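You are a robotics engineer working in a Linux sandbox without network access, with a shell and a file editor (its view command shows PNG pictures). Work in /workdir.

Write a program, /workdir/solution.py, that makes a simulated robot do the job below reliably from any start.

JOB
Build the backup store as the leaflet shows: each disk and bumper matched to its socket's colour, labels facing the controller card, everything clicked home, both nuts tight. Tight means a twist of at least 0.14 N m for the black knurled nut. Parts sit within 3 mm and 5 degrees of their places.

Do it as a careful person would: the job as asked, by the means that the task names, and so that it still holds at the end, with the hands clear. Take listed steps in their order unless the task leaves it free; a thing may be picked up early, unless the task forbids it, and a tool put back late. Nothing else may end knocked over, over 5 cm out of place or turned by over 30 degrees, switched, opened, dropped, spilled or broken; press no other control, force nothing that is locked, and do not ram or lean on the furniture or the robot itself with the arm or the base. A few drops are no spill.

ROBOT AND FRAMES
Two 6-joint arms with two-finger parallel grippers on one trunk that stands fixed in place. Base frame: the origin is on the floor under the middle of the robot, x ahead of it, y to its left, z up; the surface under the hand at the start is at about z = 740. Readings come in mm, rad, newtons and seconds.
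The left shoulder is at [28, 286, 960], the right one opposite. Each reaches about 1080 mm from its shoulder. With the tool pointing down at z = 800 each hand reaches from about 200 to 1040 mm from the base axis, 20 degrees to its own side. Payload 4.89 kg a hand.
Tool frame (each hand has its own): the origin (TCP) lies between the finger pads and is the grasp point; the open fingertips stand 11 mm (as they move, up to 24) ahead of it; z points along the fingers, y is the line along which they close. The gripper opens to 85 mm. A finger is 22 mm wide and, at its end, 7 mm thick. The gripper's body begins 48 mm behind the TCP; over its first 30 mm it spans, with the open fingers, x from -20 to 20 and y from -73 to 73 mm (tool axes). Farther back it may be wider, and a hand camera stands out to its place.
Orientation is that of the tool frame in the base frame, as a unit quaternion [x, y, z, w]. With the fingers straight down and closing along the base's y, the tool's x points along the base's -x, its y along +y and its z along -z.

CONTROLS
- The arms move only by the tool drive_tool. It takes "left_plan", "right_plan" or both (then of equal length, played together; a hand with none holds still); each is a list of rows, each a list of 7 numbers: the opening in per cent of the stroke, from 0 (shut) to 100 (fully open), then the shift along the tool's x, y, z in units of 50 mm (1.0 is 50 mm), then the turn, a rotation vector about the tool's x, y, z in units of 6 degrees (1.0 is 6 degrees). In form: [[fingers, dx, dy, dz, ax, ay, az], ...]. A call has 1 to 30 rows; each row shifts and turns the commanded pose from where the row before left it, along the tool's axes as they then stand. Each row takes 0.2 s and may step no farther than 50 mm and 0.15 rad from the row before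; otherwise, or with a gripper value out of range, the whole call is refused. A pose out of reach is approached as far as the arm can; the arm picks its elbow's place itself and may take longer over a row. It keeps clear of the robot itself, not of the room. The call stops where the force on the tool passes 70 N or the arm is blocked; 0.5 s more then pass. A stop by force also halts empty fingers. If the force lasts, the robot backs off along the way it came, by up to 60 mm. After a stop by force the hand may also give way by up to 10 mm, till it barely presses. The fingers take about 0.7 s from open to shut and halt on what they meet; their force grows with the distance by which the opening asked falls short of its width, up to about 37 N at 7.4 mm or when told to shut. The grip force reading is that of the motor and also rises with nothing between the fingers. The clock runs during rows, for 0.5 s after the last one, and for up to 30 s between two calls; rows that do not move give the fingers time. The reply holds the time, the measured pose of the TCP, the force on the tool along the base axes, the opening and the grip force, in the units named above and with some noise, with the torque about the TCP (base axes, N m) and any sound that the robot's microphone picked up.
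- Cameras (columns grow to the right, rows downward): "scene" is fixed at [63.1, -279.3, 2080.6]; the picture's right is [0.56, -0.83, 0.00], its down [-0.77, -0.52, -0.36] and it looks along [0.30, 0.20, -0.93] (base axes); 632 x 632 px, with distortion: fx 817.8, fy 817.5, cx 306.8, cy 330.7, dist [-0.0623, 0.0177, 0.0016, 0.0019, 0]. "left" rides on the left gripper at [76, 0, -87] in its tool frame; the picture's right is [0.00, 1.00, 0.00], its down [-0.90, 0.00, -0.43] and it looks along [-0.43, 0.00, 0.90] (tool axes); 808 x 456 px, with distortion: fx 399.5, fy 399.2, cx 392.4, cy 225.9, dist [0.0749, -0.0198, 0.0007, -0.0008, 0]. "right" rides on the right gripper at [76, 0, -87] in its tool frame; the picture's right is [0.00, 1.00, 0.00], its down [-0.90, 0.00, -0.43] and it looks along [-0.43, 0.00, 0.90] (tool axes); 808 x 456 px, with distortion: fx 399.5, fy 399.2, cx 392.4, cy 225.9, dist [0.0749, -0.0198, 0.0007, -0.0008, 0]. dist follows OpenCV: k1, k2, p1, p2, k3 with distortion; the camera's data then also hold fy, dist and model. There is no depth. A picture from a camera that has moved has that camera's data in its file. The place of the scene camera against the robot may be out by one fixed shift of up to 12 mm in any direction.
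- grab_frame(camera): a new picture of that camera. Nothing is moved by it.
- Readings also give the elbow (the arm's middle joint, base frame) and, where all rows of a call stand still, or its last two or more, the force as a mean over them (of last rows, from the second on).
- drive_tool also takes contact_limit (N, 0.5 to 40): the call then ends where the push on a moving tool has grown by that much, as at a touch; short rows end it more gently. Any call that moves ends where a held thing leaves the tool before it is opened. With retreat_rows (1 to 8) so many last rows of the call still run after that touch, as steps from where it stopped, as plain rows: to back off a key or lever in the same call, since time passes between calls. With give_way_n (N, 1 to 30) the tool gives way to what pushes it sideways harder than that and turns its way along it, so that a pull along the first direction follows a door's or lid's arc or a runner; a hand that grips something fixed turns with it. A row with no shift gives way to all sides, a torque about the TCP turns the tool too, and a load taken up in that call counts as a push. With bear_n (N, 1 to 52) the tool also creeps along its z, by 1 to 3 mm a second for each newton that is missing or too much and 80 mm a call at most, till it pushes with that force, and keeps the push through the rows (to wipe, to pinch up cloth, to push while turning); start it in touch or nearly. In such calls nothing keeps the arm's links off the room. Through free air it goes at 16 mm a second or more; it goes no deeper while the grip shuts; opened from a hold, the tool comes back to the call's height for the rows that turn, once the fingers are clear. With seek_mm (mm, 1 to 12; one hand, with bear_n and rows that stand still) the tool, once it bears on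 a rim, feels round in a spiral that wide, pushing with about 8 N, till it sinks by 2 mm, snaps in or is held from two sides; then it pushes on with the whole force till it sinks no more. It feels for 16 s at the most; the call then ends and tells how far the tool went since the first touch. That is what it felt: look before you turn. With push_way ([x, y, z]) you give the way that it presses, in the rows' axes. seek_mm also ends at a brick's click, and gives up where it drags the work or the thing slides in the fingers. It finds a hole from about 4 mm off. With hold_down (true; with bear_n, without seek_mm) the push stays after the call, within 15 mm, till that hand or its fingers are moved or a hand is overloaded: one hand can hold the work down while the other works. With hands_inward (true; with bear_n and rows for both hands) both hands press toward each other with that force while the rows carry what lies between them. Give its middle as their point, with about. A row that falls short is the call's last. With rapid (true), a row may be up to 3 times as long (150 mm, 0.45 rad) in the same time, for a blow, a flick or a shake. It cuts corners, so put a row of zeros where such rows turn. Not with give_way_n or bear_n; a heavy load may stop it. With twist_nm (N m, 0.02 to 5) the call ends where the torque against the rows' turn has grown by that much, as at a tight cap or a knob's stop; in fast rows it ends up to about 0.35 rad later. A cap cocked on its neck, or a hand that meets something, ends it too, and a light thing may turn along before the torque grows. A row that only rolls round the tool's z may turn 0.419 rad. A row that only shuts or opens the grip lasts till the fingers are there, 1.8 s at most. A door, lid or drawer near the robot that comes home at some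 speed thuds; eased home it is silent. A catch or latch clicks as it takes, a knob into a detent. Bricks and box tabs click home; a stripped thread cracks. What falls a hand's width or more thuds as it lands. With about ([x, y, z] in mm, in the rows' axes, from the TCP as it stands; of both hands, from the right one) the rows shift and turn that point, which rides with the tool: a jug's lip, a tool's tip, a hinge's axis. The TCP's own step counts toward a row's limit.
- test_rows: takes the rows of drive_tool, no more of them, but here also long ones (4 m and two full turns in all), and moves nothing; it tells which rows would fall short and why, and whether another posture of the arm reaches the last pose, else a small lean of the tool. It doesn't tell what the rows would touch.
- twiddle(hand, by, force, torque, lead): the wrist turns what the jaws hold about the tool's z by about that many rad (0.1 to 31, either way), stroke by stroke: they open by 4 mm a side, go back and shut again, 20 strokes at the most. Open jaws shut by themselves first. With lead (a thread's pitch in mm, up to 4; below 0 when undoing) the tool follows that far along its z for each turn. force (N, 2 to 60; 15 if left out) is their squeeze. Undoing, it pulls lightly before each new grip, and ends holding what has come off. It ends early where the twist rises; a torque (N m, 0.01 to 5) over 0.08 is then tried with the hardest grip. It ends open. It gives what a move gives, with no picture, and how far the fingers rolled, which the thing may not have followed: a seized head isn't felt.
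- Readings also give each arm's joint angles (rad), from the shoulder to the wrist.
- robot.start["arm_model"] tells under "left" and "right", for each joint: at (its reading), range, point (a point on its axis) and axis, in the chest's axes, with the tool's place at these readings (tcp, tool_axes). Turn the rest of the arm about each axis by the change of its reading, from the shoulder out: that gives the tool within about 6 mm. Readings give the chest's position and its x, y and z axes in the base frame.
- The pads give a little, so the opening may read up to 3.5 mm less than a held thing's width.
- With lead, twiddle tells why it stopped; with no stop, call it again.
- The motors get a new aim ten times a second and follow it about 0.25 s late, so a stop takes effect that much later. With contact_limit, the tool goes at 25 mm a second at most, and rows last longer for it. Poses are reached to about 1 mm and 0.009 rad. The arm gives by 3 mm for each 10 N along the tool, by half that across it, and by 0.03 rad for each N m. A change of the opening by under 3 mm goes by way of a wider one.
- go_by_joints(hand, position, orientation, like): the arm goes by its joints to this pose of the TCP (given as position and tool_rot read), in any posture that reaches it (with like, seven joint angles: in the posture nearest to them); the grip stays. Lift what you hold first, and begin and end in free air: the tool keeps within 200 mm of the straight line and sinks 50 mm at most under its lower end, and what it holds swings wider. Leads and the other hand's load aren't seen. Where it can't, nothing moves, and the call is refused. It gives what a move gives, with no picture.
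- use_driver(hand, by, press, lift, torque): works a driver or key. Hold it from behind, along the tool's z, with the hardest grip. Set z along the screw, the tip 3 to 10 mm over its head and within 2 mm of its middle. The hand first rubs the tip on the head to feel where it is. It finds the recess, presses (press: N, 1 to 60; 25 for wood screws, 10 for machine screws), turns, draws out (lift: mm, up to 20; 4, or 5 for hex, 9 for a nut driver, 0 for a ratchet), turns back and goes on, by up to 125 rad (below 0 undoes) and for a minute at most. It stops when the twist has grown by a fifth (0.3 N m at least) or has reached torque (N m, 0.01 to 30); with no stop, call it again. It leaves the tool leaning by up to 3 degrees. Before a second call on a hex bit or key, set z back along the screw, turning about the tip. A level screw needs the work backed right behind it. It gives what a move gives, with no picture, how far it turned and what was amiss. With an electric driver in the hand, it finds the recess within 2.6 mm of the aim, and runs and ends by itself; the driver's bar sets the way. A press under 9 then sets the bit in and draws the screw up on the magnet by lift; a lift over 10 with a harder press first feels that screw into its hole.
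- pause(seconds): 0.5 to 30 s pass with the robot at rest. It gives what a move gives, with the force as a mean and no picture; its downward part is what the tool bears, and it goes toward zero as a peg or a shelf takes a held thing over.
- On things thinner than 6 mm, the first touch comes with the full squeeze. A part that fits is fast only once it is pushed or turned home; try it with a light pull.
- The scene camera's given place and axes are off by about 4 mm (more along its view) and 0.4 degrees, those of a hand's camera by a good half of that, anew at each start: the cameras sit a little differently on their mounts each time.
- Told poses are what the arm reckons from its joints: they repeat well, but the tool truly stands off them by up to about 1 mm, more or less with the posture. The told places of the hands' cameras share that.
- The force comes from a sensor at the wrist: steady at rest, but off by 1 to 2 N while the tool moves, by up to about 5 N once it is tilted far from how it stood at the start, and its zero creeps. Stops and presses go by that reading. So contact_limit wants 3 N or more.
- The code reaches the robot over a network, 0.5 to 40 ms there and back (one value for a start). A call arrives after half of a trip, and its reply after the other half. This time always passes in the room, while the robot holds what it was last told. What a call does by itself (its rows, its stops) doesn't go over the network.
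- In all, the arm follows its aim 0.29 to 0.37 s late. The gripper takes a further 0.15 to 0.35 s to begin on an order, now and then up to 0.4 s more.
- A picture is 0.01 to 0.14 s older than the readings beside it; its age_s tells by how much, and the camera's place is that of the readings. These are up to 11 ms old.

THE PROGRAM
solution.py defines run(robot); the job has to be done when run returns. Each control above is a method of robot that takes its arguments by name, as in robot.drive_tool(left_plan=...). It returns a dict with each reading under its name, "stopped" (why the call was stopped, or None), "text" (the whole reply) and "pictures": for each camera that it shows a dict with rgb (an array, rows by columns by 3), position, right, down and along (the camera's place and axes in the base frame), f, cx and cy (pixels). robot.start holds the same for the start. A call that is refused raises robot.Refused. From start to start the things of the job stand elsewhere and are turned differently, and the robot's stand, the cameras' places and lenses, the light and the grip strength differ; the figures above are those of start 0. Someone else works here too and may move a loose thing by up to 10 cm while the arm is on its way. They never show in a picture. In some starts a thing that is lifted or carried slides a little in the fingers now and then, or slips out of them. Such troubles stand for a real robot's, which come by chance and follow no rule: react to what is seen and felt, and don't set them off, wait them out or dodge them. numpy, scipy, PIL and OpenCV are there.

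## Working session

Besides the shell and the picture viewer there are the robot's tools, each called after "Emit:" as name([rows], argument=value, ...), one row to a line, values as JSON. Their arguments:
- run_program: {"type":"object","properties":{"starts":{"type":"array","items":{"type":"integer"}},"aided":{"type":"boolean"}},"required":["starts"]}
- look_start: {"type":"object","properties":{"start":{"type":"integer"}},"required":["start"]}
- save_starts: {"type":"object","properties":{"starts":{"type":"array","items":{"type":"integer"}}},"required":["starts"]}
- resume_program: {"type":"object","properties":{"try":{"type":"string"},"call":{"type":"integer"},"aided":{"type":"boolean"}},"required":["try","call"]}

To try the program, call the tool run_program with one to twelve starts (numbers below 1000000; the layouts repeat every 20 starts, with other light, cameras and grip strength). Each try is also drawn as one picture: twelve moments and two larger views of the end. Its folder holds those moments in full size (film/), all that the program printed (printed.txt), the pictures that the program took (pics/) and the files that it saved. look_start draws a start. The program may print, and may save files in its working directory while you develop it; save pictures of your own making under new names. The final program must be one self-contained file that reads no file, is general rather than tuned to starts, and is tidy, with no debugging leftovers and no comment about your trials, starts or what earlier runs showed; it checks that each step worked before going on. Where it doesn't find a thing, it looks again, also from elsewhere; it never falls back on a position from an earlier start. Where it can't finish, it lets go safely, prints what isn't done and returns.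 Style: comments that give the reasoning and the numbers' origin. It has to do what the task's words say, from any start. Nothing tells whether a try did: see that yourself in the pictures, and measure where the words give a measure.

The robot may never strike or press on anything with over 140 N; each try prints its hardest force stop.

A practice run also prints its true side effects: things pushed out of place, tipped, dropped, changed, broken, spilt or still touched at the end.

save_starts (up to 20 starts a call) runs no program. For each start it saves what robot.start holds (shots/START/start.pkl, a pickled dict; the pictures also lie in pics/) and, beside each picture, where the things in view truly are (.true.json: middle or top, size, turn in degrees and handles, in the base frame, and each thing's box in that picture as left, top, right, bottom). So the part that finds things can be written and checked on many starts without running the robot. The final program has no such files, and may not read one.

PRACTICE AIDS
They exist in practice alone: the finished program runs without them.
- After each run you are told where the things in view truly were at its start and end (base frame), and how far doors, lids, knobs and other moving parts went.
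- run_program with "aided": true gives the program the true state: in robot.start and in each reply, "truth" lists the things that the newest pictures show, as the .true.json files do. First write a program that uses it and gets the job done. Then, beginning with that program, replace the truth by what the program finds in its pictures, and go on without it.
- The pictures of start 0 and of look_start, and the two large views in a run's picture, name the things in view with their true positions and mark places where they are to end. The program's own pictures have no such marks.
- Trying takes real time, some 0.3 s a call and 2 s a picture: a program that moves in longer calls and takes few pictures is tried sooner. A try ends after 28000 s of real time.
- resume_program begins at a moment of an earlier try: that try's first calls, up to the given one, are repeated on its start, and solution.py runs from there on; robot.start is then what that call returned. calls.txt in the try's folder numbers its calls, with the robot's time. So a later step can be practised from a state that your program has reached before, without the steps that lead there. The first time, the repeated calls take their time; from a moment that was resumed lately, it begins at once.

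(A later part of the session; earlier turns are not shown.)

```bash
cd /workdir && cat src/i_arms.py
```

```text
# ------------------------------------------------------------------ moving among the things

LEAN_LIMIT = 62.            # two such leans turn a part by over a right angle, and the wrist stays off its singular pose
HOUSING = 65.               # each of the wrist's joints fits in a ball of this radius
STEP = 3.                   # what each new hold costs: as much as a lean of 60 degrees
APPROACH = 40.              # the open hand comes and goes this far along its fingers: more than the deepest hold


@dataclasses.dataclass
class Plan:
    """How a part gets from pick, its present pose, to put: a pose in the base's frame, in its seat or aside."""
    part: Part
    hand: Hand
    hold: Hold
    pick: np.ndarray
    put: np.ndarray
    seats: bool
    margin: float               # the fingers' room on each side as they come
    gripped: np.ndarray         # the part's pose in the tool's frame, as it was taken or has slid since
    held: np.ndarray            # that pose as the latest picture refines it
    may_swing: bool             # whether its weight or a push may have turned it between the pads

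    @property
    def rim(self):
        return self.part.rim if self.seats else RACK_RIM

    @property
    def holding(self):
        """Whether the fingers stand at the part's width; they may read up to 3.5 mm less."""
        return -3.5 < self.hand.opening - self.hold.width < 2 and self.hand.aim < self.hold.width

    def turn_round(self):
        """The part has proved to be the other way round."""
        self.hold = dataclasses.replace(self.hold, tool=spin(180) @ self.hold.tool)
        self.pick, self.gripped, self.held = (T @ spin(180) for T in (self.pick, self.gripped, self.held))

    def check(self):
        if not self.holding:
            raise Trouble('it slipped out of the fingers')


def detours(T, radii):
    """A pose's place (x, y), then rings of places around it, along and between the tool's axes."""
    angles = np.radians(heading(T) + np.arange(0, 360, 45))
    return T[:2, 3] + np.concatenate([[(0, 0)]] + [radius * np.c_[np.cos(angles), np.sin(angles)] for radius in radii])


def overhead(hand, target):
    """The stops on a way to a target that leads over everything, the leaflet's top too, and well clear of the shoulder."""
    stops = []
    for T in (hand.goal, target):
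        away = T[:2, 3] - hand.shoulder[:2]
        stops.append(hand.within_reach(shift(*unit(away) * max(330 - norm(away), 0)) @ raised(T, max(T[2, 3], 1100))))
    return stops


def underside(points):
    """Of the points in each column 5 mm square, the lowest."""
    points = points[np.argsort(points[:, 2])]
    return np.float32(points[np.unique(np.round(points[:, :2] / 5) @ (1, 1000), return_index=True)[1]])


def strain(hand, tool):
    """How poorly a pose, or each of many, suits a hand: inf where it leans too far or is out of reach."""
    lean, wrist = lean_of(tool), np.abs(hand.wrist(tool))
    slack = np.minimum(hand.slack(tool), hand.slack(shift(z=90) @ tool))
    across = np.maximum(0., -hand.side * tool[..., 1, 3])           # how far it works on the other hand's side
    # The wrist's housings and the camera's outer corner must stay over the bench.
    lowest = np.minimum(hand.joints(tool)[..., 2].min(0) - HOUSING, tool[..., 2, :] @ (100, 0, -70, 1))
    return np.where((lean < LEAN_LIMIT) & (slack > 4) & (wrist < WRIST_LIMIT) & (lowest > BENCH_Z),
                    (lean / 35) ** 2 + np.maximum(0., 1 - slack / 70) + .2 * (wrist / WRIST_LIMIT) ** 4 + across / 600,
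                    np.inf)


class Arms:
    """Both arms, moved with the scene in mind. One works while the other stands aside."""

    def __init__(self, robot, scene):
        self.scene = scene
        self.hands = [Hand(robot, 'left'), Hand(robot, 'right')]

    def nearest(self, place):
        return min(self.hands, key=lambda hand: norm(hand.shoulder - place))

    def park(self, hand):
        if norm(hand.position - hand.aside[:3, 3]) > 20:
            self.travel(hand, hand.aside)

    def use(self, hand):
        self.park(self.hands[hand is self.hands[0]])

    def room(self, hand, tool, points, bodies):
        """The least gap, up to 15 mm, from other things to points that ride with the tool or to the wrist's housings."""
        return min(clearance(apply(tool, points), bodies),
                   clearance(hand.joints(tool), bodies + self.scene.backdrop, HOUSING + 15) - HOUSING)

    def swept(self, hand, tool, plan):
        """Points, from the TCP along the base's axes, that have to stay over the relief: each with room under it."""
        fingers = gripper_points(hand.opening // 1, max(hand.aim, hand.opening) // 1)
        housings = hand.joints(tool)[:, None] + HOUSING * unit(np.array(list(itertools.product((-1, 0, 1), repeat=3))))
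        points = np.r_[apply(tool, fingers), housings.reshape(-1, 3)] - (0, 0, 10)
        if plan:                                # a load may slide down till it hangs by its edge
            load = np.r_[plan.part.shape.corners, plan.part.shape.skin[0][:1500]]
            points = np.r_[points, apply(tool @ plan.held, load) - (0, 0, max(plan.hold.depth, 13) + 6)]
        return underside(points - tool[:3, 3])

    def route(self, hand, target, plan):
        """The stops on the way to a target: up, straight out, across while turning, straight in, and down.

        The empty hand goes directly. A load is carried as a careful person would: low, round things and not over
        them, and away from the bench's edge, so that it takes no harm should it fall."""
        start = hand.goal
        if self.scene.ground is None:
            return overhead(hand, target)
        heights, risk = self.scene.relief(plan and plan.part)
        # Things may have been moved unseen: a load clears low ones anywhere, the quicker empty hand tall ones too.
        heights = BENCH_Z + (np.maximum(widened(heights, 5), 20) if plan else np.maximum(widened(heights, 12), 100))
        sweeps = [self.swept(hand, T, plan) for T in hand.between(start, target, np.linspace(0, 1, 48))]

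        def leg(first, last, sweeps):
            """For legs between places: the least height of the TCP, the length and the mean risk."""
            places = [np.float32(first + s * (last - first)) for s in np.linspace(0, 1, len(sweeps))]
            needs = [np.max(heights.take(cell_of(at[..., None, :] + points[:, :2])) - points[:, 2], -1)
                     for at, points in zip(places, sweeps)]
            return np.max(needs, 0), norm(last - first), risk.take(cell_of(np.array(places))).mean(0)

        outs, ins = detours(start, (70, 140) if plan else ())[:, None], detours(target, (60, 110, 170) if plan else ())[None]
        legs = leg(start[:2, 3], outs, sweeps[:1] * 24), leg(outs, ins, sweeps), leg(ins, target[:2, 3], sweeps[-1:] * 24)
        (out, out_length, _), (across, _, _), (into, in_length, _) = legs
        # Each stop is as high as both its legs need, and the short legs slope by 45 degrees at most.
        second = np.maximum(np.maximum(out, across), start[2, 3] - out_length)
        third = np.maximum(np.maximum(across, into), target[2, 3] - in_length)
        levels = [start[2, 3], np.maximum(np.maximum(out, start[2, 3]), second - out_length), second, third,
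                  np.maximum(np.maximum(into, target[2, 3]), third - in_length), target[2, 3]]
        legs = [(0, 0, risk.take(cell_of(start[:2, 3]))), *legs, (0, 0, risk.take(cell_of(target[:2, 3])))]
        # Every 40 mm of fall counts as much as the way itself.
        cost = sum(np.hypot(length, b - a) * (2 + ((a + b) / 2 - across.min()) / 40 + 5 * mean_risk)
                   for a, b, (_, length, mean_risk) in zip(levels, levels[1:], legs))

        def stops(number):
            i, j = np.unravel_index(number, cost.shape)
            places = start[:2, 3], outs[i, 0], ins[0, j], target[:2, 3]
            return [shift(*np.r_[place, level[i, j]] - T[:3, 3]) @ T
                    for place, level, T in zip(places, levels[1:], (start, start, target, target))]

        def passable(some):
            poses = np.array(some + hand.between(*some[1:3], (.25, .5, .75)))
            return hand.slack(poses).min() > 0 and np.abs(hand.wrist(poses)).max() < WRIST_LIMIT + 3

        return next(filter(passable, map(stops, np.argsort(cost, None))), overhead(hand, target))

    def travel(self, hand, target, plan=None):
        """Go to a target, touching nothing; with a plan, carrying its part."""
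        def go(stops):
            stops = [T for before, T in zip([hand.goal] + stops, stops + [target]) if not np.allclose(before, T)]
            return hand.go(*stops or [target], speed=25. if plan else ROW_MM)

        try:
            arrived = go(self.route(hand, target, plan))
        except OutOfReach:
            arrived = go(overhead(hand, target))
        if plan:
            plan.check()
        if not arrived:
            raise Trouble('the way was cut short: %s' % hand.stopped)

    def look_at(self, hand, target, distance, yaw=0., lean=25.5):
        """A view of a place; from farther off or at another slant where things or the robot's body are in the way."""
        self.use(hand)
        hand.aim = STROKE
        changes = sorted(itertools.product(range(0, 200, 20), range(-40, 30, 10)), key=lambda c: c[0] + 5 * abs(c[1]))
        for farther, flatter in changes:
            tool = hand.viewpoint(target, distance + farther, yaw, lean + flatter)
            if hand.slack(tool) > 10 and (self.scene.ground is None or self.room(
                    hand, tool, gripper_points(0, STROKE), self.scene.obstacles() + self.scene.backdrop) > 14):
                break
        with contextlib.suppress(OutOfReach):           # a picture from short of there still tells something
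            self.travel(hand, tool)
        hand.move(hand.goal)                # a picture is older than the pose told with it, so the hand must be still
        return hand.look()

    def fits(self, part, hand, hold, T, margin):
        """Whether the open fingers can come to and leave a part at the pose T, and can lift or lower it."""
        tool, points, bodies = T @ hold.tool, hold.points(margin), self.scene.obstacles(part)
        pinching = gripper_points(hold.width - 4, hold.opening(margin))         # with the pads' faces, which points leaves out
        return (all(self.room(hand, tool @ shift(z=-back), points, bodies + [(part.shape, T)]) > .7
                    for back in np.linspace(0, APPROACH, 4))
                and all(self.room(hand, shift(z=up) @ tool, pinching, bodies) > .7 for up in (8, 15, 30, 60)))

    def open_spots(self, part):
        return self.scene.open_spots(part, [hand.shoulder for hand in self.hands * 2])

    def rests(self, part):
        """The poses in which a part can be put down, each with a toll and the number of the rest in which it then lies."""
        places = [(shift(*spot, BENCH_Z) @ spin(yaw), .7 + .1 * k)
                  for k, spot in enumerate(self.open_spots(part)) for yaw in range(0, 360, 30)]
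        rests = []
        for number, turn in enumerate(part.stances):
            stance, tips = standing(part.shape, pose(turn=turn)), norm(turn) % 90 > 0
            rests += [(T @ stance, toll + .3 * (number > 0) + 2 * tips, k if tips else len(rests) + k)
                      for k, (T, toll) in enumerate(places)]
        return rests + [(part.slot @ spin(180 * k), 0., len(rests) + k) for k in (0, 1) if part.slot is not None]

    def choose(self, part, favourite=None):
        """The first step of the cheapest way to the seat, which may lead over rests for a new hold. None if none is free.

        Whether the fingers fit at a pose is slow to test, so only the cheapest way is tested, till one is left."""
        picks = [part.pose @ spin(turn) for turn in part.turns if turn < 180]
        seats = [self.scene.base @ part.seat @ spin(turn) for turn in part.turns]
        puts, tolls, lying = zip(*[(T, 0., 0) for T in seats], *self.rests(part))
        poses, lying = np.array([*puts, *picks]), len(seats) + np.array(lying)
        grips = list(itertools.product(self.hands, part.holds))
        tools = poses[:, None] @ np.array([hold.tool for hold in part.holds])
        costs, wrists = (np.concatenate([measure(hand, tools) for hand in self.hands], 1) for measure in (strain, Hand.wrist))
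        tips = np.array([hold.points(4)[:, 2].max() for hold in part.holds])
        sunk = tools[..., 2, 3] + tips * tools[..., 2, 2] - 11 * np.abs(tools[..., 2, 0]) < BENCH_Z
        costs[np.tile(sunk, 2)] = np.inf
        # A slanting hold at the seat is a short cut, given up once it has failed; the wrist must turn about a nut's axis.
        leans = lean_of(tools[0])
        costs[:len(seats)] += np.tile(np.where(part.thread * (leans > 1), np.inf, part.setbacks * leans / 10), 2)
        puts, picks = np.split(np.arange(len(poses)), [len(puts)])
        own = np.array([hold.cost + STEP for _, hold in grips])
        # A pose within 25 degrees of one that was blocked is likely to be blocked too.
        blocked = sum((np.einsum('...ij,ij', tools[picks, :, :3, :3], T[:3, :3]) > 2.8 for T in part.blocked),
                      np.zeros(tools[picks].shape[:2]))
        first = (STEP * (np.tile(blocked, 2)[:, None] + [favourite not in (None, hand) for hand, _ in grips])
                 + np.abs(wrists[picks, None] - wrists[puts]) / 500)

        @functools.cache
        def fits(number, grip, margin):
            return self.fits(part, *grips[grip], poses[number], margin)

        while True:
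            ahead = np.where(puts < len(seats), 0., np.inf)         # what is left to pay once it is put there
            for _ in range(3):
                onward = costs[puts] + (tolls + ahead)[:, None]
                leaving = costs[lying] + own + onward.min(0)
                ahead[len(seats):] = leaving.min(1)[len(seats):]
            total = costs[picks, None] + own + first + onward
            if total.min() == np.inf:
                return None
            pick, put, grip = np.unravel_index(total.argmin(), total.shape)
            way = [(picks[pick], grip, 4), (put, grip, 3.5)]
            while way[-1][0] >= len(seats) and len(way) < 8:
                next_grip = leaving[way[-1][0]].argmin()
                way += [(lying[way[-1][0]], next_grip, 4), (onward[:, next_grip].argmin(), next_grip, 3.5)]
            misfits = [step for step in way if not fits(*step)]
            for number, misfit, _ in misfits:
                costs[number, misfit] = np.inf
            if not misfits:
                hand, hold = grips[grip]
                return Plan(part, hand, hold, poses[picks[pick]], inv(self.scene.base) @ poses[put], put < len(seats),
                            7 if fits(picks[pick], grip, 7) else 4, inv(hold.tool), inv(hold.tool), tilt_of(part.pose) > 10)

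    def aside(self, plan):
        """Change a plan so that its part, held as it is, is put down."""
        part, hand, hold = plan.part, plan.hand, dataclasses.replace(plan.hold, tool=inv(plan.held))
        rests = sorted(((toll + strain(hand, T @ hold.tool), T) for T, toll, _ in self.rests(part)), key=lambda r: r[0])
        place = next((T for cost, T in rests if cost < np.inf and self.fits(part, hand, hold, T, 3.5)), plan.pick)
        plan.put, plan.seats = inv(self.scene.base) @ place, False

    def way_out(self, part):
        """For a part that gives no hold: a hand, its pose with the shut fingertips on the part, and a shift to more room."""
        others, risk = self.scene.obstacles(part), self.scene.relief(part)[1]
        spots = self.open_spots(part)
        points = apply(part.pose, part.shape.skin[0][:500])
        tops = points[(part.shape.skin[1][:500] @ part.pose[2, :3] > .5) | (points[:, 2] > points[:, 2].max() - 3)]

        def merit(way):
            """Room at the end and headway toward an open spot count for it; rubbing along things counts against it."""
            rub = np.mean([gap_to(others, points + share * way, 0) for share in np.arange(.05, 1, .1)])
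            end = part.middle + way
            return gap_to(others, points + way, 40) + 40 * rub - 25 * risk.take(cell_of(end)) - norm(spots - end[:2]).min() / 3

        ways = [apply(spin(angle), (length, 0, 0)) for angle in range(0, 360, 15) for length in (45, 90, 140)]
        for way in sorted(ways, key=merit, reverse=True)[:12]:
            # Drawn from a little ahead of its middle, a thing follows without turning.
            nearest = tops[np.argsort(norm((tops - part.middle - unit(way) * part.shape.length / 10)[:, :2]))]
            hands = sorted(self.hands, key=lambda hand: norm(hand.shoulder - part.middle))
            for top, lean, hand, yaw in itertools.product(nearest[:120:10], (0, -20, -35), hands, (0, 45, -45, 90, -90, 135, -135)):
                tool = pose(top, (0, lean, 0)) @ spin(yaw) @ DOWN @ shift(z=-fingertip(0))
                if all(strain(hand, T) < 2.2 and self.room(hand, T, gripper_points(0, 0), others) > .7
                       for T in (shift(*share * way + (0, 0, 4 - lean / 5)) @ tool for share in np.linspace(0, 1, 8))):
                    return hand, tool, way
        raise Trouble('there is no way to get at it')
```

```bash
cd /workdir && cat src/h_scene.py
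```

```text
# ------------------------------------------------------------------ what is where

UPRIGHT, TUMBLED = (2.5, 2.5, 0, 0, 0, 4), (4, 4, 4, 9, 9, 9)       # how far the tries of a search lie apart
# Marks for how well a part shows, as judged tells it.
SHOWS = .95                 # found: look-alikes stay under this
DOUBTFUL = .7               # enough where it is expected
ABSENT = .35                # what bare bench or an empty seat stay under
CELL, CORNER, CELLS = 2., np.array([0., -1100.]), (750, 1100)       # the grid of the maps of the bench
STANCES = [pose(turn=turn) for turn in ((0, 0, 0), (0, 90, 0), (0, -90, 0), (90, 0, 0), (-90, 0, 0), (180, 0, 0))]


def grid_around(centre, radius, step):
    places = np.stack(np.meshgrid(*[np.arange(-radius, radius + 1, step)] * 2), -1).reshape(-1, 2)
    return places[norm(places) <= radius] + centre[:2]


def at_height(places, z):
    return np.c_[places, np.full(len(places), z)]


def cell_of(places):
    """The number of the map's cell that each place (x, y) lies in."""
    x, y = (np.clip((places[..., k] - CORNER[k]) / CELL, 0, CELLS[k] - 1).astype(np.int32) for k in (0, 1))
    return x * CELLS[1] + y


def widened(values, by):
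    """A map with each cell raised to the highest value within this many mm."""
    return cv2.dilate(values, cv2.getStructuringElement(cv2.MORPH_ELLIPSE, (2 * int(by / CELL) + 1,) * 2))


def room_in(area):
    """A map of how far each cell lies inside an area."""
    return CELL * cv2.distanceTransform(np.uint8(area), cv2.DIST_L2, 5)


def height_map(bodies):
    """The bodies' heights over the bench; their skins leave holes, which widening fills."""
    points = np.concatenate([apply(T, shape.skin[0]) for shape, T in bodies])
    heights = np.zeros(CELLS, np.float32)
    np.maximum.at(heights.ravel(), cell_of(points), np.float32(points[:, 2] - BENCH_Z))
    return heights


def standing(shape, stance):
    """The pose in which a shape, turned so, rests at z = 0 with the middle of its hull over the origin."""
    return shift(*-apply(stance, shape.hull.mean(0))[:2], -apply(stance, shape.corners)[:, 2].min()) @ stance


def settled(shape, T, floor=BENCH_Z):
    """T set level if it is nearly so, and on the floor if it is nearly there: that is truer than any picture.

    The shape's middle, which is the best measured, stays put."""
    if not len(shape.boxes) and 20 < tilt_of(T) < 160:
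        T = T @ spin(np.degrees(np.arctan2(T[2, 1], T[2, 0])))          # a round thing is given a level y
    up = max((T[:3, :3] @ stance[2, :3] for stance in STANCES), key=lambda axis: axis[2])
    if up[2] < np.cos(np.radians(4 if shape.length > 50 else 10)):
        return T
    T = nudged(T, np.r_[0, 0, 0, np.degrees(np.cross(up, (0, 0, 1)))], apply(T, shape.middle))
    gap = apply(T, shape.corners)[:, 2].min() - floor
    return shift(z=-gap) @ T if abs(gap) < 3 else T


def lying_tries(views, shape, stance, floors):
    """What search has to try for a shape that rests in this way on one of these points."""
    middles = floors + apply(standing(shape, stance), shape.hull.mean(0))
    # A label or a heat sink may cover its middle, so points beside, over and under that vote too.
    x, y, z = np.ptp(apply(stance, shape.hull), axis=0) / 3
    beside = [way for way in np.r_[np.eye(3), -np.eye(3)] * (min(x, y), min(x, y), z) if norm(way) > 15]
    vote = np.max([votes(views, shape, middles + way) for way in [0, *beside]], 0)
    likeliest = np.argsort(-vote)[:15000]
    return (np.array([(spin(yaw) @ stance)[:3, :3] for yaw in range(0, 360, 15 if shape.length < 90 else 10)]),
            middles[likeliest[vote[likeliest] > 0]])


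def tumbled_tries(views, shape, floors):
    """What search has to try for a shape that leans on things: all turns, near the hearts of the clouds of its paints."""
    low, high = floors.min(0), floors.max(0)
    step = 6. if np.max(high - low) < 600 else 9.
    cells = np.stack(np.meshgrid(*map(np.arange, (*low[:2], BENCH_Z + 3), (*high[:2], BENCH_Z + 170), [step] * 3)), -1)
    borne = KDTree(floors).query(cells, distance_upper_bound=shape.length / 2 + 10)[0] < np.inf
    vote = np.zeros(cells.shape[:3])
    vote[borne] = np.concatenate([votes(views, shape, some) for some in np.array_split(cells[borne], 20)])
    cloud = ndimage.gaussian_filter(np.maximum(vote, 0) ** 2, shape.length / 7 / step, mode='constant')
    peak = (cloud == ndimage.maximum_filter(cloud, 5)) & (cloud > .25 * cloud.max())
    around = np.array(list(itertools.product(range(-2, 3), range(-2, 3), range(-3, 4)))) * min(shape.length / 12, 7)
    turns = Rotation.random(1500, 0).as_matrix()                        # some 12 degrees from any turn
    return [(turns, heart + around) for heart in cells[peak][np.argsort(-cloud[peak])[:4]]]


def twins(shape, T):
    """The poses that are easily taken for T: those in which the shape fills about the same box.

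    The nut is nearly a ball, so that is every way in which it can rest; on collar and rim it leans by 48 degrees."""
    if shape is NUT:
        return [T] + [shift(*apply(T, shape.middle)) @ spin(yaw) @ pose(turn=(0, tilt, 0)) @ shift(*-shape.middle)
                      for tilt in (0, 48, 90, 180) for yaw in range(0, 360, 24 if tilt % 180 else 360)]
    size, turns = np.ptp(shape.bounds, axis=0), Rotation.create_group('O')
    return [T @ nudged(np.eye(4), np.r_[0, 0, 0, turn.as_rotvec(degrees=True)], shape.middle) for turn in turns
            if np.abs(np.abs(turn.apply(size)) - size).max() < 5]


def judged(views, shape, T, sigma, others, frame=np.eye(4)):
    """A pose refined on the edges, and before it how well the shape shows there.

    That is the agreement of the colours plus the share of the edges found: over 1.2 for a part in plain sight."""
    fit = Fit(views, shape, T, sigma, others, (4, 2, 1.5), frame)
    return agreement(views, shape, fit.pose[None], 1000, others)[0] + fit.share, fit.pose


def rack_follows(before, after, place):
    """Whether the rack at a place has come along with the hand between two views: its outline on the bench tells."""
    floor = at_height(grid_around(place, 70, 1.), BENCH_Z + RACK_FLOOR)

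    def sides(view, T):
        seen = tones(view.sample(view.project(apply(T, floor))))
        wood, bench = (strangeness(seen, PAINT_INDEX[paint], -.9, .2, .9) < 3 for paint in ('wood', 'bench'))
        return 1 * wood - bench

    stayed, came = (np.sum(sides(before, np.eye(4)) * sides(after, T) < 0) for T in (np.eye(4), after.tool @ inv(before.tool)))
    return stayed > 2 * came + 30


def best(candidates):
    return max(candidates, key=lambda candidate: candidate[0], default=(-1., None))


class Scene:
    """What is known of the bench: where it is bare, its outline, the leaflet, the base, the stands and the parts."""

    def __init__(self):
        self.parts = parts_in_order()
        self.bare = self.outline = self.base = self.ground = None
        self.stands, self.leaflet, self.backdrop = [], [], []

    def place(self, part):
        return self.base @ part.seat if part.seated else part.pose

    def bodies(self, without=None):
        return [(BASE, self.base)] + self.stands + [(part.shape, self.place(part)) for part in self.parts
                                                    if part is not without and self.place(part) is not None]

    def obstacles(self, without=None):
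        return self.bodies(without) + self.leaflet

    def explain(self, views, part, shadowed=False):
        """Set aside in these views all that known things other than the part account for."""
        for view in views:
            view.evidence = Evidence(view, self.obstacles(part), shadowed)
        return views

    def in_seat(self, part, T):
        """Whether a part at the pose T stands in its guides, the right way round."""
        off = inv(self.base @ part.seat) @ T
        turned = 0 if part.thread else min(abs(wrap(yaw_of(off) - turn)) for turn in part.turns)
        return norm(off[:2, 3]) < 3 and -3 < off[2, 3] < part.rim - 2 and max(tilt_of(off), turned) < 7

    def find_base(self, views):
        """Search the views for the base, less what the seated parts cover of it. True if found."""
        covered = [('unknown', *apply(part.seat, part.shape.bounds).T.ravel() + (-4, 4, -4, 4, 0, 0))
                   for part in self.parts if part.seated]
        shape, floors = far_base_shape(covered), at_height(grid_around(np.array([600., 0.]), 450, 8.), BENCH_Z)
        score, T = best(search(views, shape, [lying_tries(views, shape, STANCES[0], floors)], UPRIGHT, 4))
        if score > (.2 if covered else .5):
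            self.base = T
        return self.base is T

    def follow_base(self, views, load=(), loose=1):
        """Refit the base with what is seated on it: it lies loose and creeps. False if it is not about where it was.

        The walls only hide things here: their dark ribs give poor edges."""
        riders = [part for part in self.parts if part.seated and part.shape is not WALL]
        others = [(part.shape, self.place(part)) for part in self.parts
                  if part not in riders and self.place(part) is not None]
        fit = Fit(views, BASE, settled(BASE, self.base), (1.2 * loose, 1.2 * loose, .4, .03, .03, .4 * loose),
                  others + list(load), (12, 6, 3, 1.5)[loose == 1:], riders=[(part.shape, part.seat) for part in riders])
        if fit.share > .35:
            self.base = fit.pose
        return fit.share > .35

    def map_bench(self, views):
        """The bench's outline, and the room that the leaflet takes: it hides the bench from some 200 mm behind the base."""
        self.bare = bare_bench(views)
        self.outline = cv2.convexHull(self.bare.astype(np.float32))[:, 0]
        x, y = (self.bare - self.base[:2, 3]).T
        rows = np.unique(y[np.abs(y) < 120])
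        ends = np.array([x[(y == row) & (x < 350)].max(initial=0) for row in rows])
        slope = np.median([(b - a) / (q - p) for (p, a), (q, b) in itertools.combinations(zip(rows, ends), 2)])
        far = np.median(ends - slope * rows)
        foot = shift(*self.base[:2, 3] + (far, 0), BENCH_Z) @ spin(-np.degrees(np.arctan(slope)))
        x, y, _ = apply(inv(foot), at_height(self.bare, 0)).T
        beside = np.r_[y[(x > 25) & (x < 60) & (np.abs(y) > 60)], -400, 400]
        slab = Shape(blunt=[('unknown', 0, 200, beside[beside < 0].max(), beside[beside > 0].min(), -100, 320)])
        self.leaflet = [(slab, foot @ pose(turn=(0, 25, 0)))]               # it leans back by some 30 degrees

    def map_ground(self):
        """The heights of what is not part of the job, once the parts are known.

        Where no bare bench shows, something some 60 mm high may lie. Whatever ends the bench at the back may be
        another board like the leaflet, so that is taken to be, strip by strip: the backdrop."""
        x, y = self.bare.T
        slab, T = self.leaflet[0]
        right, left = apply(T, [(0, side, 0) for side in slab.bounds[:, 1]])[:, 1]
        strips = np.r_[np.arange(right - 50, -1100, -50), np.arange(left, 1100, 50)]
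        feet = [max(x[(y >= strip) & (y < strip + 50)].max(initial=0), T[0, 3] - 40) for strip in strips]
        sine, cosine = np.sin(np.radians(25)), np.cos(np.radians(25))
        boards = [('unknown', foot * cosine, foot * cosine + 200, strip, strip + 50, foot * sine - 100, foot * sine + 320)
                  for foot, strip in zip(feet, strips)]
        self.backdrop = [(Shape(blunt=boards), pose((0, 0, BENCH_Z), (0, 25, 0)))]
        places = np.stack(np.meshgrid(*[np.arange(2, count, 5) for count in CELLS], indexing='ij'), -1) * CELL + CORNER
        sky = np.array([700., 0., 1e6])
        rays = unit(at_height(places.reshape(-1, 2), BENCH_Z) - sky)
        tall = sky[2] + cast(self.leaflet + self.backdrop, sky, rays)[0] * rays[:, 2] - BENCH_Z
        bare = np.zeros(CELLS, np.float32)
        bare.ravel()[cell_of(self.bare)] = 1
        unknown = (widened(bare, 12) == 0) & (widened(height_map(self.bodies()), 30) == 0)     # things cast shadows
        self.ground = np.maximum(cv2.resize(np.float32(tall).reshape(places.shape[:2]), CELLS[::-1]), 60 * unknown,
                                 dtype=np.float32)

    def relief(self, without=None):
        """The map of all heights over the bench, and one of how badly a part would land there (0: on open bench).

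        Among tall things it may wedge (1); near the bench's edge it may topple over it and be lost (5)."""
        heights = np.maximum(self.ground, height_map(self.bodies(without)))
        crowded = cv2.blur(np.minimum(widened(heights, 6) / 60, 1), (int(120 / CELL),) * 2)
        corners = np.r_[self.outline, self.outline + (400, 0)]              # at the back it is only hidden
        on_bench = cv2.fillConvexPoly(np.zeros(CELLS, np.uint8), cv2.convexHull(np.int32((corners - CORNER) / CELL)[:, ::-1]), 1)
        return heights, crowded + 5 * np.maximum(1 - room_in(on_bench) / 170, 0) ** 2

    def open_spots(self, part, shoulders):
        """Places where a part can be put down, one well within reach of each shoulder: near the base, and in the open."""
        heights, risk = self.relief(part)
        places = self.bare[self.bare[:, 0] > 330]
        room = room_in(widened(heights, 4) < 3).take(cell_of(places))
        merit, spots = np.minimum(room, 100) - 40 * risk.take(cell_of(places)) - norm(places - self.base[:2, 3]) / 12, []
        for shoulder in shoulders:
            spots.append(places[np.argmax(merit - np.maximum(norm(places - shoulder[:2]) - 720, 0) / 3)])
            merit[norm(places - spots[-1]) < 100] = -np.inf
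        return np.array(spots)

    def wrong_end(self, views, part, T, lead):
        """Whether the views favour T turned end for end by more than lead."""
        if part.shape is FAN:
            return sticker_side(views, T, self.bodies(part)) < -lead
        return len(part.turns) == 1 and right_end(views, part.shape, T, self.bodies(part)) < -lead

    def either_way(self, views, part, T, lead=0.):
        """T, turned where the part's marks show that it lies another way than its outline tells."""
        T = T @ spin(180 * self.wrong_end(views, part, T, lead))
        return fan_upright(views, T) if part.shape is FAN else T

    def right_way(self, views, part, T):
        """Of T and its twins, the one that the views favour, in doubt the upright one.

        Edges count by number: a plain side explains less."""
        shape, others = part.shape, self.bodies(part)
        fits = [Fit(views, shape, twin, (1.5, 1.5, 1.5, 3, 3, 3), others, (6, 3, 1.5)) for twin in twins(shape, T)]
        most = max(fit.expected for fit in fits) + 10
        T = best([(agreement(views, shape, fit.pose[None], 2000, others)[0] + (fit.found - fit.expected / 2) / most
                   + .02 * fit.pose[2, 2], fit.pose) for fit in fits])[1]
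        if part.name.endswith('bumper'):            # it is nearly square across
            rolls = [T @ nudged(np.eye(4), np.r_[0, 0, 0, 0, turn, 0], shape.hull.mean(0)) for turn in range(0, 360, 90)]
            T = max(rolls, key=lambda roll: pocket_depth(views, shape, roll))
        return T

    def measure(self, views, part, T, sigma, shape=None):
        """Refine a part's pose by its colours, then by its edges. Returns how well it shows and the pose."""
        others, shape = self.bodies(part), shape or part.shape
        return judged(views, shape, climb(views, shape, T, sigma, others=others)[1], np.maximum(sigma, .3), others)

    def on_bench(self, centre, radius, step):
        places = grid_around(centre, radius, step)
        return places[inside_by(self.outline, places) > -25]        # the bench has a rim of another colour

    def slots(self, part):
        """The poses in which a part may stand in a rack: where it was taken from, else in either slot beside the filter's."""
        if part.slot is not None:
            return [part.slot]
        return [T @ shift(x, 0, RACK_FLOOR) @ spin(turn) for stand, T in self.stands for x in (-54, 54) for turn in (0, 180)
                if stand is FAN_RACK and part.shape in (FAN, CARD)]

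    def find(self, part, views):
        """Search the views for a part that stands as at the start, under no other known thing. True if found."""
        shape, floor = part.waiting or part.shape, BENCH_Z + part.stand
        places = self.on_bench(self.base[:3, 3], 620, 8. if shape is BAR else 4.)
        for other, T in self.obstacles(part):
            if other not in dict(self.stands) or not part.stand:
                own = apply(inv(T), at_height(places, BENCH_Z + 8))
                places = places[~np.all((own > other.bounds[0] - 3) & (own < other.bounds[1] + 3), 1)]
        found = search(views, shape, [lying_tries(views, shape, STANCES[0], at_height(places, floor))], UPRIGHT, 8,
                       self.bodies(part))
        guesses = self.slots(part) + [T for score, T in found if score > found[0][0] - .25]
        shows, T = best([self.measure(views, part, T, (1, 1, .3, 1, 1, 1), shape) for T in guesses])
        if shows > SHOWS:
            part.pose = settled(shape, T, floor)
        return shows > SHOWS

    def find_all(self, views):
        """Search for every part; the plainest first, which rule out places for the rest."""
        for kind in ('backplane', 'disk', 'filter', 'fan', 'bar', 'bumper', 'wall', 'card', 'nut'):
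            some = [part for part in self.parts if part.name.endswith(kind)]
            found = [part.pose for part in some if self.find(part, views)]
            stand = dict(disk=DISK_RACK, filter=FAN_RACK, backplane=BLOCK).get(kind)
            if stand and len(found) == len(some):
                self.stands.append((stand, shift(*np.mean(found, 0)[:2, 3], BENCH_Z) @ spin(yaw_of(found[0]))))
        for part in self.parts:
            if part.pose is not None:
                part.pose = self.either_way(views, part, part.pose)

    def sightings(self, part, views, centre, radius, guesses):
        """Poses in which the views may show a part that has been moved or has fallen, the likeliest first."""
        shape, others = part.shape, self.obstacles(part)
        self.explain(views, part)
        places, sky = self.on_bench(centre, radius, 8. if shape is BAR else 4.), np.r_[centre[:2], 1e5]
        for decoy in part.decoys:
            places = places[norm(places - decoy) > 40]
        if not len(places):
            return []
        rays = unit(at_height(places, BENCH_Z) - sky)
        floors = sky + rays * cast(self.bodies(part), sky, rays)[0][:, None]
        tries = [lying_tries(views, shape, stance, floors) for stance in STANCES]
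        found = search(views, shape, tries + tumbled_tries(views, shape, floors), TUMBLED, 14, others)
        guesses = guesses + [T for score, T in found if score > found[0][0] - .3]
        seen = sorted((self.measure(views, part, T, (1, 1, 1, 2, 2, 2)) for T in guesses), key=lambda s: -s[0])
        poses = []
        for shows, T in seen:
            # The leaflets picture the parts too; a real one rests on the bench, a known thing or at most a nut.
            points = apply(T, shape.skin[0][:300])
            rests = points[:, 2].min() > BENCH_Z - 6 and clearance(points, self.bodies(part), 30) < 20
            if shows > .5 and rests and all(norm(apply(T, shape.middle) - apply(S, shape.middle)) > 10 for S in poses):
                poses.append(T)
        return poses
```

```bash
cd /workdir && cat src/f_hand.py src/g_holds.py
```

```text
# ------------------------------------------------------------------ the arms

STROKE = 85.                                    # mm between the pads at 100 per cent
DOWN = pose(turn=(0, 180, 0))                   # fingers down, closing along y, the camera toward the robot
MOUNT = pose((76, 0, -87), (0, -25.5, 0)) @ spin(90)        # the camera in the tool's frame, as drawn
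ROW_MM, ROW_DEG = 45., 8.                       # a row may step 50 mm and 0.15 rad
WRIST_LIMIT = 168.                              # the last joint turns 175 degrees either way


class Trouble(Exception):
    """A step did not work; the text says how."""


class OutOfReach(Trouble):
    """The arm fell short of a pose."""


def heading(tool):
    """The tool's turn about the vertical, 0 with the camera toward the robot."""
    return np.degrees(np.arctan2(-tool[0, 1], tool[1, 1]))


def lean_of(tool):
    return 180. - tilt_of(tool)


class Hand:
    """One arm: its latest readings, its moves and its camera."""

    def __init__(self, robot, name):
        self.robot, self.name = robot, name
        self.side = 1 if name == 'left' else -1
        self.shoulder = np.r_[robot.start['arm_model'][name]['point'][0][:2], robot.start['chest position'][2]]
        self.posture = [float(angle) for angle in robot.start[name + '_joint angles']]
        self.aside = shift(400, self.side * 480, 1130) @ DOWN           # where it is out of the other arm's way
        self.mount, self.usual_gain = MOUNT, None
        self.aim = STROKE
        self.clicked = self.fell_short = False
        self.note(robot.start)
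        self.goal = self.tool.copy()

    def note(self, reply):
        self.stopped = reply['stopped'] or ''
        self.tool = np.eye(4)
        self.tool[:3, :3] = Rotation.from_quat(reply[self.name + '_tool_rot']).as_matrix()
        self.tool[:3, 3] = reply[self.name + '_position']
        self.force = np.array(reply.get(self.name + '_mean force', reply[self.name + '_force']), float)
        self.opening = reply[self.name + '_grip_width']
        self.clicked = 'snap' in reply['text'] or self.clicked and 'heard: pop' not in reply['text']

    def call(self, control, **arguments):
        try:
            reply = getattr(self.robot, control)(**arguments)
        except self.robot.Refused as refusal:
            self.goal = self.tool.copy()
            raise Trouble('the robot refused: %s' % refusal) from None
        self.note(reply)
        return reply

    @property
    def position(self):
        return self.tool[:3, 3].copy()

    def pan(self, tool):
        """The shoulder's angle for a pose, or for many: the arm's plane passes 134 mm beside the wrist (arm_model)."""
        x, y, _ = np.moveaxis(tool[..., :3, 3] - 242. * tool[..., :3, 2] - self.shoulder, -1, 0)
        return np.degrees(np.arctan2(-self.side * y, x) - np.arcsin(np.minimum(1., 134. / np.hypot(x, y))))

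    def joints(self, tool):
        """Where the three wrist joints lie for this pose, from the tool inward (lengths from arm_model)."""
        pan = np.radians(self.pan(tool))
        outward = np.stack([np.sin(pan), self.side * np.cos(pan), 0 * pan], -1)
        last = tool[..., :3, 3] - 242. * tool[..., :3, 2]
        middle = last + 100. * self.side * unit(np.cross(outward, tool[..., :3, 2]))
        return np.array([last, middle, middle + 127. * outward])

    def reach(self, tool):
        """The reach to spare (mm): upper arm and forearm make 813."""
        return 813. - norm(self.joints(tool)[2] - self.shoulder)

    def slack(self, tool):
        """The same, or less if the wrist or the gripper is near the chest or a shoulder (distances from test_rows)."""
        wrist, body = (tool[..., :3, 3] - back * tool[..., :3, 2] - self.shoulder for back in (242., 100.))
        return np.min([self.reach(tool), norm(wrist) - 280, norm(wrist[..., ::2] + (0, 60)) - 195,
                       norm(body[..., :2]) - 210, norm(body[..., :2] + (0, 2 * self.shoulder[1])) - 295], 0)

    def within_reach(self, tool):
        """A pose, where need be nearer the shoulder."""
        while self.reach(tool) < 12:
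            tool = shift(*unit(self.shoulder[:2] - tool[:2, 3]) * 10) @ tool
        return tool

    def wrist(self, tool):
        """The last joint's angle for this pose."""
        last, middle, _ = self.joints(tool)
        x, y = (np.sum((middle - last) * tool[..., :3, k], -1) for k in (0, 1))
        return self.side * np.degrees(np.arctan2(y, x))

    def between(self, start, end, shares):
        """The poses at these shares of the straight way from start to end, turning the way the wrist allows."""
        yaws = [self.side * (self.wrist(T) - self.pan(T)) for T in (start, end)]
        leans = [spin(-yaw) @ T for yaw, T in zip(yaws, (start, end))]
        lean = turn_of(inv(leans[0]) @ leans[1])
        poses = [spin(yaws[0] + s * (yaws[1] - yaws[0])) @ leans[0] @ pose(turn=s * lean) for s in shares]
        for T, s in zip(poses, shares):
            T[:3, 3] = start[:3, 3] + s * (end[:3, 3] - start[:3, 3])
        return poses

    def path(self, start, end, speed):
        """Poses from start to end, a row apart, easing in and out."""
        turn = 100 * norm(turn_of(inv(start) @ self.between(start, end, [.01])[0]))
        steps = np.ones(max(int(np.ceil(max(norm(end[:3, 3] - start[:3, 3]) / speed, turn / ROW_DEG))), 1))
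        if len(steps) > 1:
            steps = np.r_[.5, steps[1:], .5]
        return self.between(start, end, np.cumsum(steps) / steps.sum())

    def drive(self, poses, **options):
        """Run through these poses, a row each. False if the robot stopped short.

        Rows count from the commanded pose, kept here as goal: the measured one strays from it by the joints' play."""
        for k in range(0, len(poses), 30):
            rows, start = [], self.goal
            for T in poses[k:k + 30]:
                step, self.goal = inv(self.goal) @ T, T
                rows.append([float(v) for v in (100 * self.aim / STROKE, *step[:3, 3] / 50, *turn_of(step) / 6)])
            if 'out of reach' in self.call('drive_tool', **{self.name + '_plan': rows}, **options)['text']:
                self.goal, self.fell_short = self.tool.copy(), True
                raise OutOfReach('the %s arm cannot get there' % self.name)
            if 'as far along as the tool got' in self.stopped:
                way = unit(self.goal[:3, 3] - start[:3, 3])
                self.goal = shift(*(way * (way @ (self.position - self.goal[:3, 3])))) @ self.goal
            elif self.stopped:
                self.goal = self.tool.copy()
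            if self.stopped:
                return False
        return True

    def move(self, *targets, speed=ROW_MM, rest=1, **options):
        """Go straight from target to target; still rows let the lagging arm round no corner and come to rest."""
        poses = [self.goal]
        for T in targets:
            poses += self.path(poses[-1], T, speed) + [T] * rest
        return self.drive(poses[1:], **options)

    def go(self, *targets, **options):
        """A move through free air, repeated from the measured pose if the hand ends farther off than its play."""
        for _ in range(3):
            if not self.move(*targets, **options):
                return False
            error = inv(self.goal) @ self.tool
            if norm(error[:3, 3]) < 1.6 and norm(turn_of(error)) < .7:
                break
            self.goal, targets = self.tool.copy(), targets[-1:]
        return True

    def settle(self, target, **options):
        """Bring the measured pose, not just the commanded one, to a target close by."""
        for _ in range(3):
            error = inv(target) @ self.tool
            if norm(error[:3, 3]) < .3 and norm(turn_of(error)) < .25:
                break
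            if not self.move(target @ inv(self.tool) @ self.goal, **options):
                return False
        return True

    def unwind(self):
        """Rise, and go aside by the joints: a steep lean may have left the arm in a posture in which it reaches little."""
        with contextlib.suppress(Trouble):
            self.move(raised(self.goal, self.aside[2, 3]))
        self.fell_short = False
        self.call('go_by_joints', hand=self.name, position=self.aside[:3, 3].tolist(), like=self.posture,
                  orientation=Rotation.from_matrix(self.aside[:3, :3]).as_quat().tolist())
        self.goal = self.tool.copy()

    def grip(self, opening):
        self.aim = float(np.clip(opening, 0, STROKE))
        self.drive([self.goal])

    def twiddle(self, lead, **options):
        """Screw what is held on or off till the robot stops by itself, 13 turns at the most. Returns the turns made."""
        rolled = 0.
        for _ in range(5):
            reply = self.call('twiddle', hand=self.name, by=31 * float(np.sign(lead)), lead=lead, **options)
            rolled += sum(map(float, re.findall(r'fingers rolled: -?([\d.]+)', reply['text'])))
            self.goal, self.aim = self.tool.copy(), self.opening
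            if self.stopped:
                break
        return rolled / (2 * np.pi)

    def look(self):
        picture = self.robot.grab_frame(camera=self.name)['pictures'][self.name]
        view = View(picture, self.name, None, self.opening, self.usual_gain)
        if self.usual_gain is None:
            self.usual_gain = view.gain
        # The camera's axes are told to more digits than the tool's; its place is taken from the tool's.
        self.tool[:3, :3] = view.told[:3, :3] @ MOUNT[:3, :3].T
        view.tool = self.tool.copy()
        view.camera = view.tool @ self.mount
        return view

    def viewpoint(self, *where):
        return self.within_reach(viewpoint(*where))


def viewpoint(target, distance, yaw=0., lean=25.5):
    """The tool's pose that has the camera this far from the target, its axis leaning this much from the vertical."""
    tool = spin(yaw) @ pose(turn=(0, 25.5 - lean, 0)) @ DOWN
    camera = tool @ MOUNT
    return shift(*(np.asarray(target, float) - distance * camera[:3, 2] - camera[:3, 3])) @ tool


# ------------------------------------------------------------------ holds

def surface(boxes, spacing):
    """Points on the faces of boxes (x0, x1, y0, y1, z0, z1)."""
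    points = []
    for box in np.reshape(boxes, (-1, 3, 2)):
        grid = np.array(list(itertools.product(*[np.linspace(a, b, int(np.ceil(abs(b - a) / spacing)) + 1)
                                                 for a, b in box])))
        points.append(grid[np.isclose(grid[:, :, None], box).any((1, 2))])
    return np.concatenate(points)


@functools.cache
def gripper_points(width, opening):
    """Points on the room that the gripper takes between these two openings, in the tool's frame.

    All but the pads is drawn 3 mm larger than it is, and the pads end 1.5 mm short of what they hold."""
    inner, outer, tip = width / 2 + 1.5, opening / 2, fingertip(width)
    wide = max(outer + 33, 64)
    link = [(x, outer + 35 + s * max(35 - outer, -2), tip - 48 - 47 * s) for x in (-14, 0, 14) for s in np.arange(0, 1, .15)]
    side = np.r_[surface([-11, 11, inner, outer + 7, tip - 34, tip], 5.5),
                 surface([-11, 11, outer + 7, outer + 16, tip - 34, fingertip(opening) - 10], 7),
                 surface([-22, 22, inner, outer + 30, -45, tip - 34], 8), link]
    # The body, the wrist, the camera and the box opposite it.
    behind = np.r_[surface([-23, 23, -wide, wide, -78, -45], 9), surface([-42, 42, -45, 45, -170, -78], 15),
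                   surface([55, 100, -28, 28, -115, -70], 12), surface([-62, -42, -22, 22, -126, -79], 9)]
    return np.r_[side, side * [1, -1, 1], behind]


def gap_to(bodies, points, enough=15.):
    """The least distance from points to bodies, as far as it is under enough."""
    least = enough
    for shape, T in bodies:
        own = apply(inv(T), points)
        own = own[np.all((own > shape.bounds[0] - enough) & (own < shape.bounds[1] + enough), 1)]
        if len(own):
            least = min(least, shape.distance(own).min())
    return least


def clearance(points, bodies, enough=15.):
    """The same, with the bench."""
    return min(gap_to(bodies, points, enough), points[:, 2].min() - BENCH_Z)


@dataclasses.dataclass(eq=False)
class Hold:
    """A way to hold a part: the tool's pose in the part's frame and the width held.

    pinch is the middle of what the pads cover, in the tool's frame; cost tells how poor a hold it is."""
    tool: np.ndarray
    width: float
    pinch: np.ndarray
    cost: float

    def opening(self, margin):
        return min(self.width + 2 * margin, STROKE)

    @property
    def depth(self):
        """How much of the part lies between the pads, along the fingers."""
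        return 2 * (fingertip(self.width) - self.pinch[2])

    def points(self, margin):
        return gripper_points(self.width, self.opening(margin))


def tip_places(box, axis, axes, face):
    """Where the fingertips may end, as (x, z) along the tool's axes, on a face given by points in those axes."""
    near, far = face[:, 2].min(), face[:, 2].max()
    places = [(face[face[:, 2] <= near + depth, 0].mean(), near + depth) for depth in (28, 22, 17, 14, 11.5, 9, 6, 4)
              if near + depth < far + 11]
    # On a part that lies flat a slanting finger has only its lower corner to use, which must stay off the bench.
    for floor, along in itertools.permutations({0, 1, 2} - {axis}):
        down, onward = axes[floor, 2], axes[along, 2]
        if np.ptp(box[floor]) < 16 and .3 < abs(down) < .95:
            for distance in (5, 11, np.ptp(box[along]) / 2):
                corner = box.mean(1)
                corner[floor] += np.sign(down) * (np.ptp(box[floor]) / 2 - 1.5)
                corner[along] += np.sign(onward) * (distance - np.ptp(box[along]) / 2)
                x, _, z = corner @ axes
                places.append((x - 11 * np.sign(down * axes[floor, 0]), z))
    return places


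def holds_along(axis, box, cost):
    """Holds on a box that close along one axis, from all round and at several depths."""
    closing, first, width = np.eye(3)[axis], np.eye(3)[1 if axis == 2 else 2], np.ptp(box[axis])
    points = np.array(list(itertools.product(*[[box[k].mean()] if k == axis else np.linspace(*box[k], 40)
                                               for k in range(3)])))
    narrow, long = np.sort(np.delete(np.ptp(box, axis=1), axis))
    holds = []
    for angle, sign in itertools.product(range(0, 360, 15), (1, -1)):
        along = -pose(turn=angle * closing)[:3, :3] @ first
        axes = np.array([np.cross(sign * closing, along), sign * closing, along]).T
        face = points @ axes
        for x, z in tip_places(box, axis, axes, face):
            covered = face[(np.abs(face[:, 0] - x) <= 11) & (face[:, 2] <= z) & (face[:, 2] > z - 34)]
            if len(covered):
                tcp, tool = np.array([x, face[0, 1], z - fingertip(width)]), np.eye(4)
                tool[:3, :3], tool[:3, 3] = axes, axes @ tcp
                # The longer the stretch that the pads cover, the farther the part may slide before it is lost;
                # the farther they are from the line of the push, the sooner it swings.
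                stretch = len(covered) / len(face) * narrow * long / min(narrow, 22)
                lever = norm((axes @ covered.mean(0) - box.mean(1))[:2])
                holds.append(Hold(tool, width, covered.mean(0) - tcp, cost + np.log(28 / stretch) + lever / 15))
    return holds


def holds_across(box, **costs):
    """Holds on a box (x0, x1, y0, y1, z0, z1) of a part, closing along each axis that is given a cost."""
    return [hold for axis, cost in costs.items()
            for hold in holds_along('xyz'.index(axis), np.reshape(box, (3, 2)).astype(float), cost)]


@dataclasses.dataclass(eq=False)
class Part:
    """A piece of the store: how it looks, how it may be held, where it belongs and where it is."""
    name: str
    shape: Shape
    foot: tuple                 # the place of its foot on the base
    rim: float                  # its guides begin this far above that
    holds: list
    stand: float = 0.           # the height at which it waits at first
    waiting: Shape = None       # how it looks there, if much of it is hidden
    turns: tuple = (0, 180)     # the turns about its z that leave it the same
    clicks: bool = True
    thread: float = 0.          # this last stretch of its way is not pushed but screwed
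    stances: tuple = ((0, 0, 0), (0, 90, 0), (0, -90, 0))       # how it may be put down for a new hold, best first
    pose: np.ndarray = None     # None while it is not known, and in the hand
    last: np.ndarray = None     # where it was last known to be
    slot: np.ndarray = None     # its pose in the rack, if it came from one
    blocked: tuple = ()         # the tool's poses that the fingers could not get to where it lies now
    decoys: tuple = ()          # the places at which a close look has shown something else, since it was lost
    setbacks: int = 0           # how often it was brought to its seat and would not go in
    seated: bool = False

    @property
    def seat(self):
        return shift(*self.foot)

    @property
    def middle(self):
        return apply(self.pose, self.shape.middle)

    def lose(self):
        self.pose, self.last = None, self.pose


def parts_in_order():
    """The parts in the order of the leaflet's steps. Holds after the first are for a part that has fallen."""
    colours = ('yellow', 'blue', 'green', 'red')
    # The backplane is held by its two middle sockets: beside the board there is no room between the guides.
    backplane = holds_across((-18.5, 18.5, -21, 21, 1.6, 8.5), x=0) + holds_across((-46, 46, -21.9, 21.9, 0, 8.5), y=2, z=3)
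    wall = holds_across((-9, 9, -5.9, 5.9, 8.5, 62), y=0) + holds_across((-58, 58, -5.9, 5.9, 0, 62), y=2, z=1)
    fan = holds_across((-7.6, 7.6, -34.8, 34.8, 0, 69.6), x=2, y=0, z=1)
    mesh = holds_across((-1.8, 1.8, -12, 12, 69, 88), y=0) + holds_across((-3, 3, -35.15, 35.15, 0, 69), x=2, y=1)
    # A card on its back is taken by its two white connectors; on its face it rests on them, clear of the bench.
    card = (holds_across((-.8, .8, -28.2, 28.2, 6, 80), y=0) + holds_across((.8, 6.9, -21.15, 21.15, 63, 80), y=1)
            + [hold for hold in holds_across((-.8, 6.9, -28.2, 28.2, 6, 80), y=1.5) if hold.tool[0, 2] > .3]
            + holds_across((-.8, 6.9, -21.15, 21.15, 63, 80), x=2))
    disk = holds_across((-4.8, 4.8, -35.15, 35.15, 0, 99.5), x=1, y=0)
    bumper = holds_across((-7.6, 7.6, -37.9, 37.9, 0, 13.7), x=2, y=0, z=2.5)
    bar = holds_across((-30, 30, -6, 6, 18, 25.2), y=0) + holds_across((-30, 30, -22, 22, 0, 4.2), y=1, z=2)
    nut = holds_across((-3, 3, -10.8, 10.8, 5.3, 17), y=0) + holds_across((-6, 6, -6, 6, 0, 17), z=1.5)
    # The backplane and the bar stand on no edge; from the slanting stances they tip over to lie upright.
    return [
        Part('backplane', BACKPLANE, (0, 0, 14), 3, backplane, stand=10, turns=(0,),
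             stances=((0, 0, 0), (0, 70, 0), (0, -70, 0))),
        *[Part('wall', WALL, (0, y, PLATE), 5.3, wall) for y in (WALL_Y, -WALL_Y)],
        Part('fan', FAN, (FAN_X, 0, PLATE), 12.6, fan, RACK_FLOOR, turns=(0,), clicks=False),
        Part('filter', FILTER, (FILTER_X, 0, PLATE), 12.6, mesh, RACK_FLOOR, clicks=False),
        Part('card', CARD, (CARD_X, 0, 10.8), 10, card, RACK_FLOOR, turns=(0,),
             stances=((0, -90, 0), (0, 90, 0))),
        *[Part(colour + ' disk', disk_shape(colour), (SOCKET_X[colour], 0, 23), 51, disk, RACK_FLOOR,
               racked_disk_shape(colour), turns=(0,)) for colour in colours],
        *[Part(colour + ' bumper', bumper_shape(colour), (SOCKET_X[colour], 0, 117), 6, bumper) for colour in colours],
        Part('bar', BAR, (0, 0, 131.5), POST_TOP - 131.5, bar, clicks=False,
             stances=((0, 0, 0), (30, 0, 0), (-30, 0, 0))),
        *[Part('nut', NUT, (x, 0, 135.5), POST_TOP - 135.5, nut, turns=tuple(range(0, 360, 45)), clicks=False,
               thread=4.5, stances=((0, 0, 0), (0, 90, 0))) for x in (-POST_X, POST_X)]]
```

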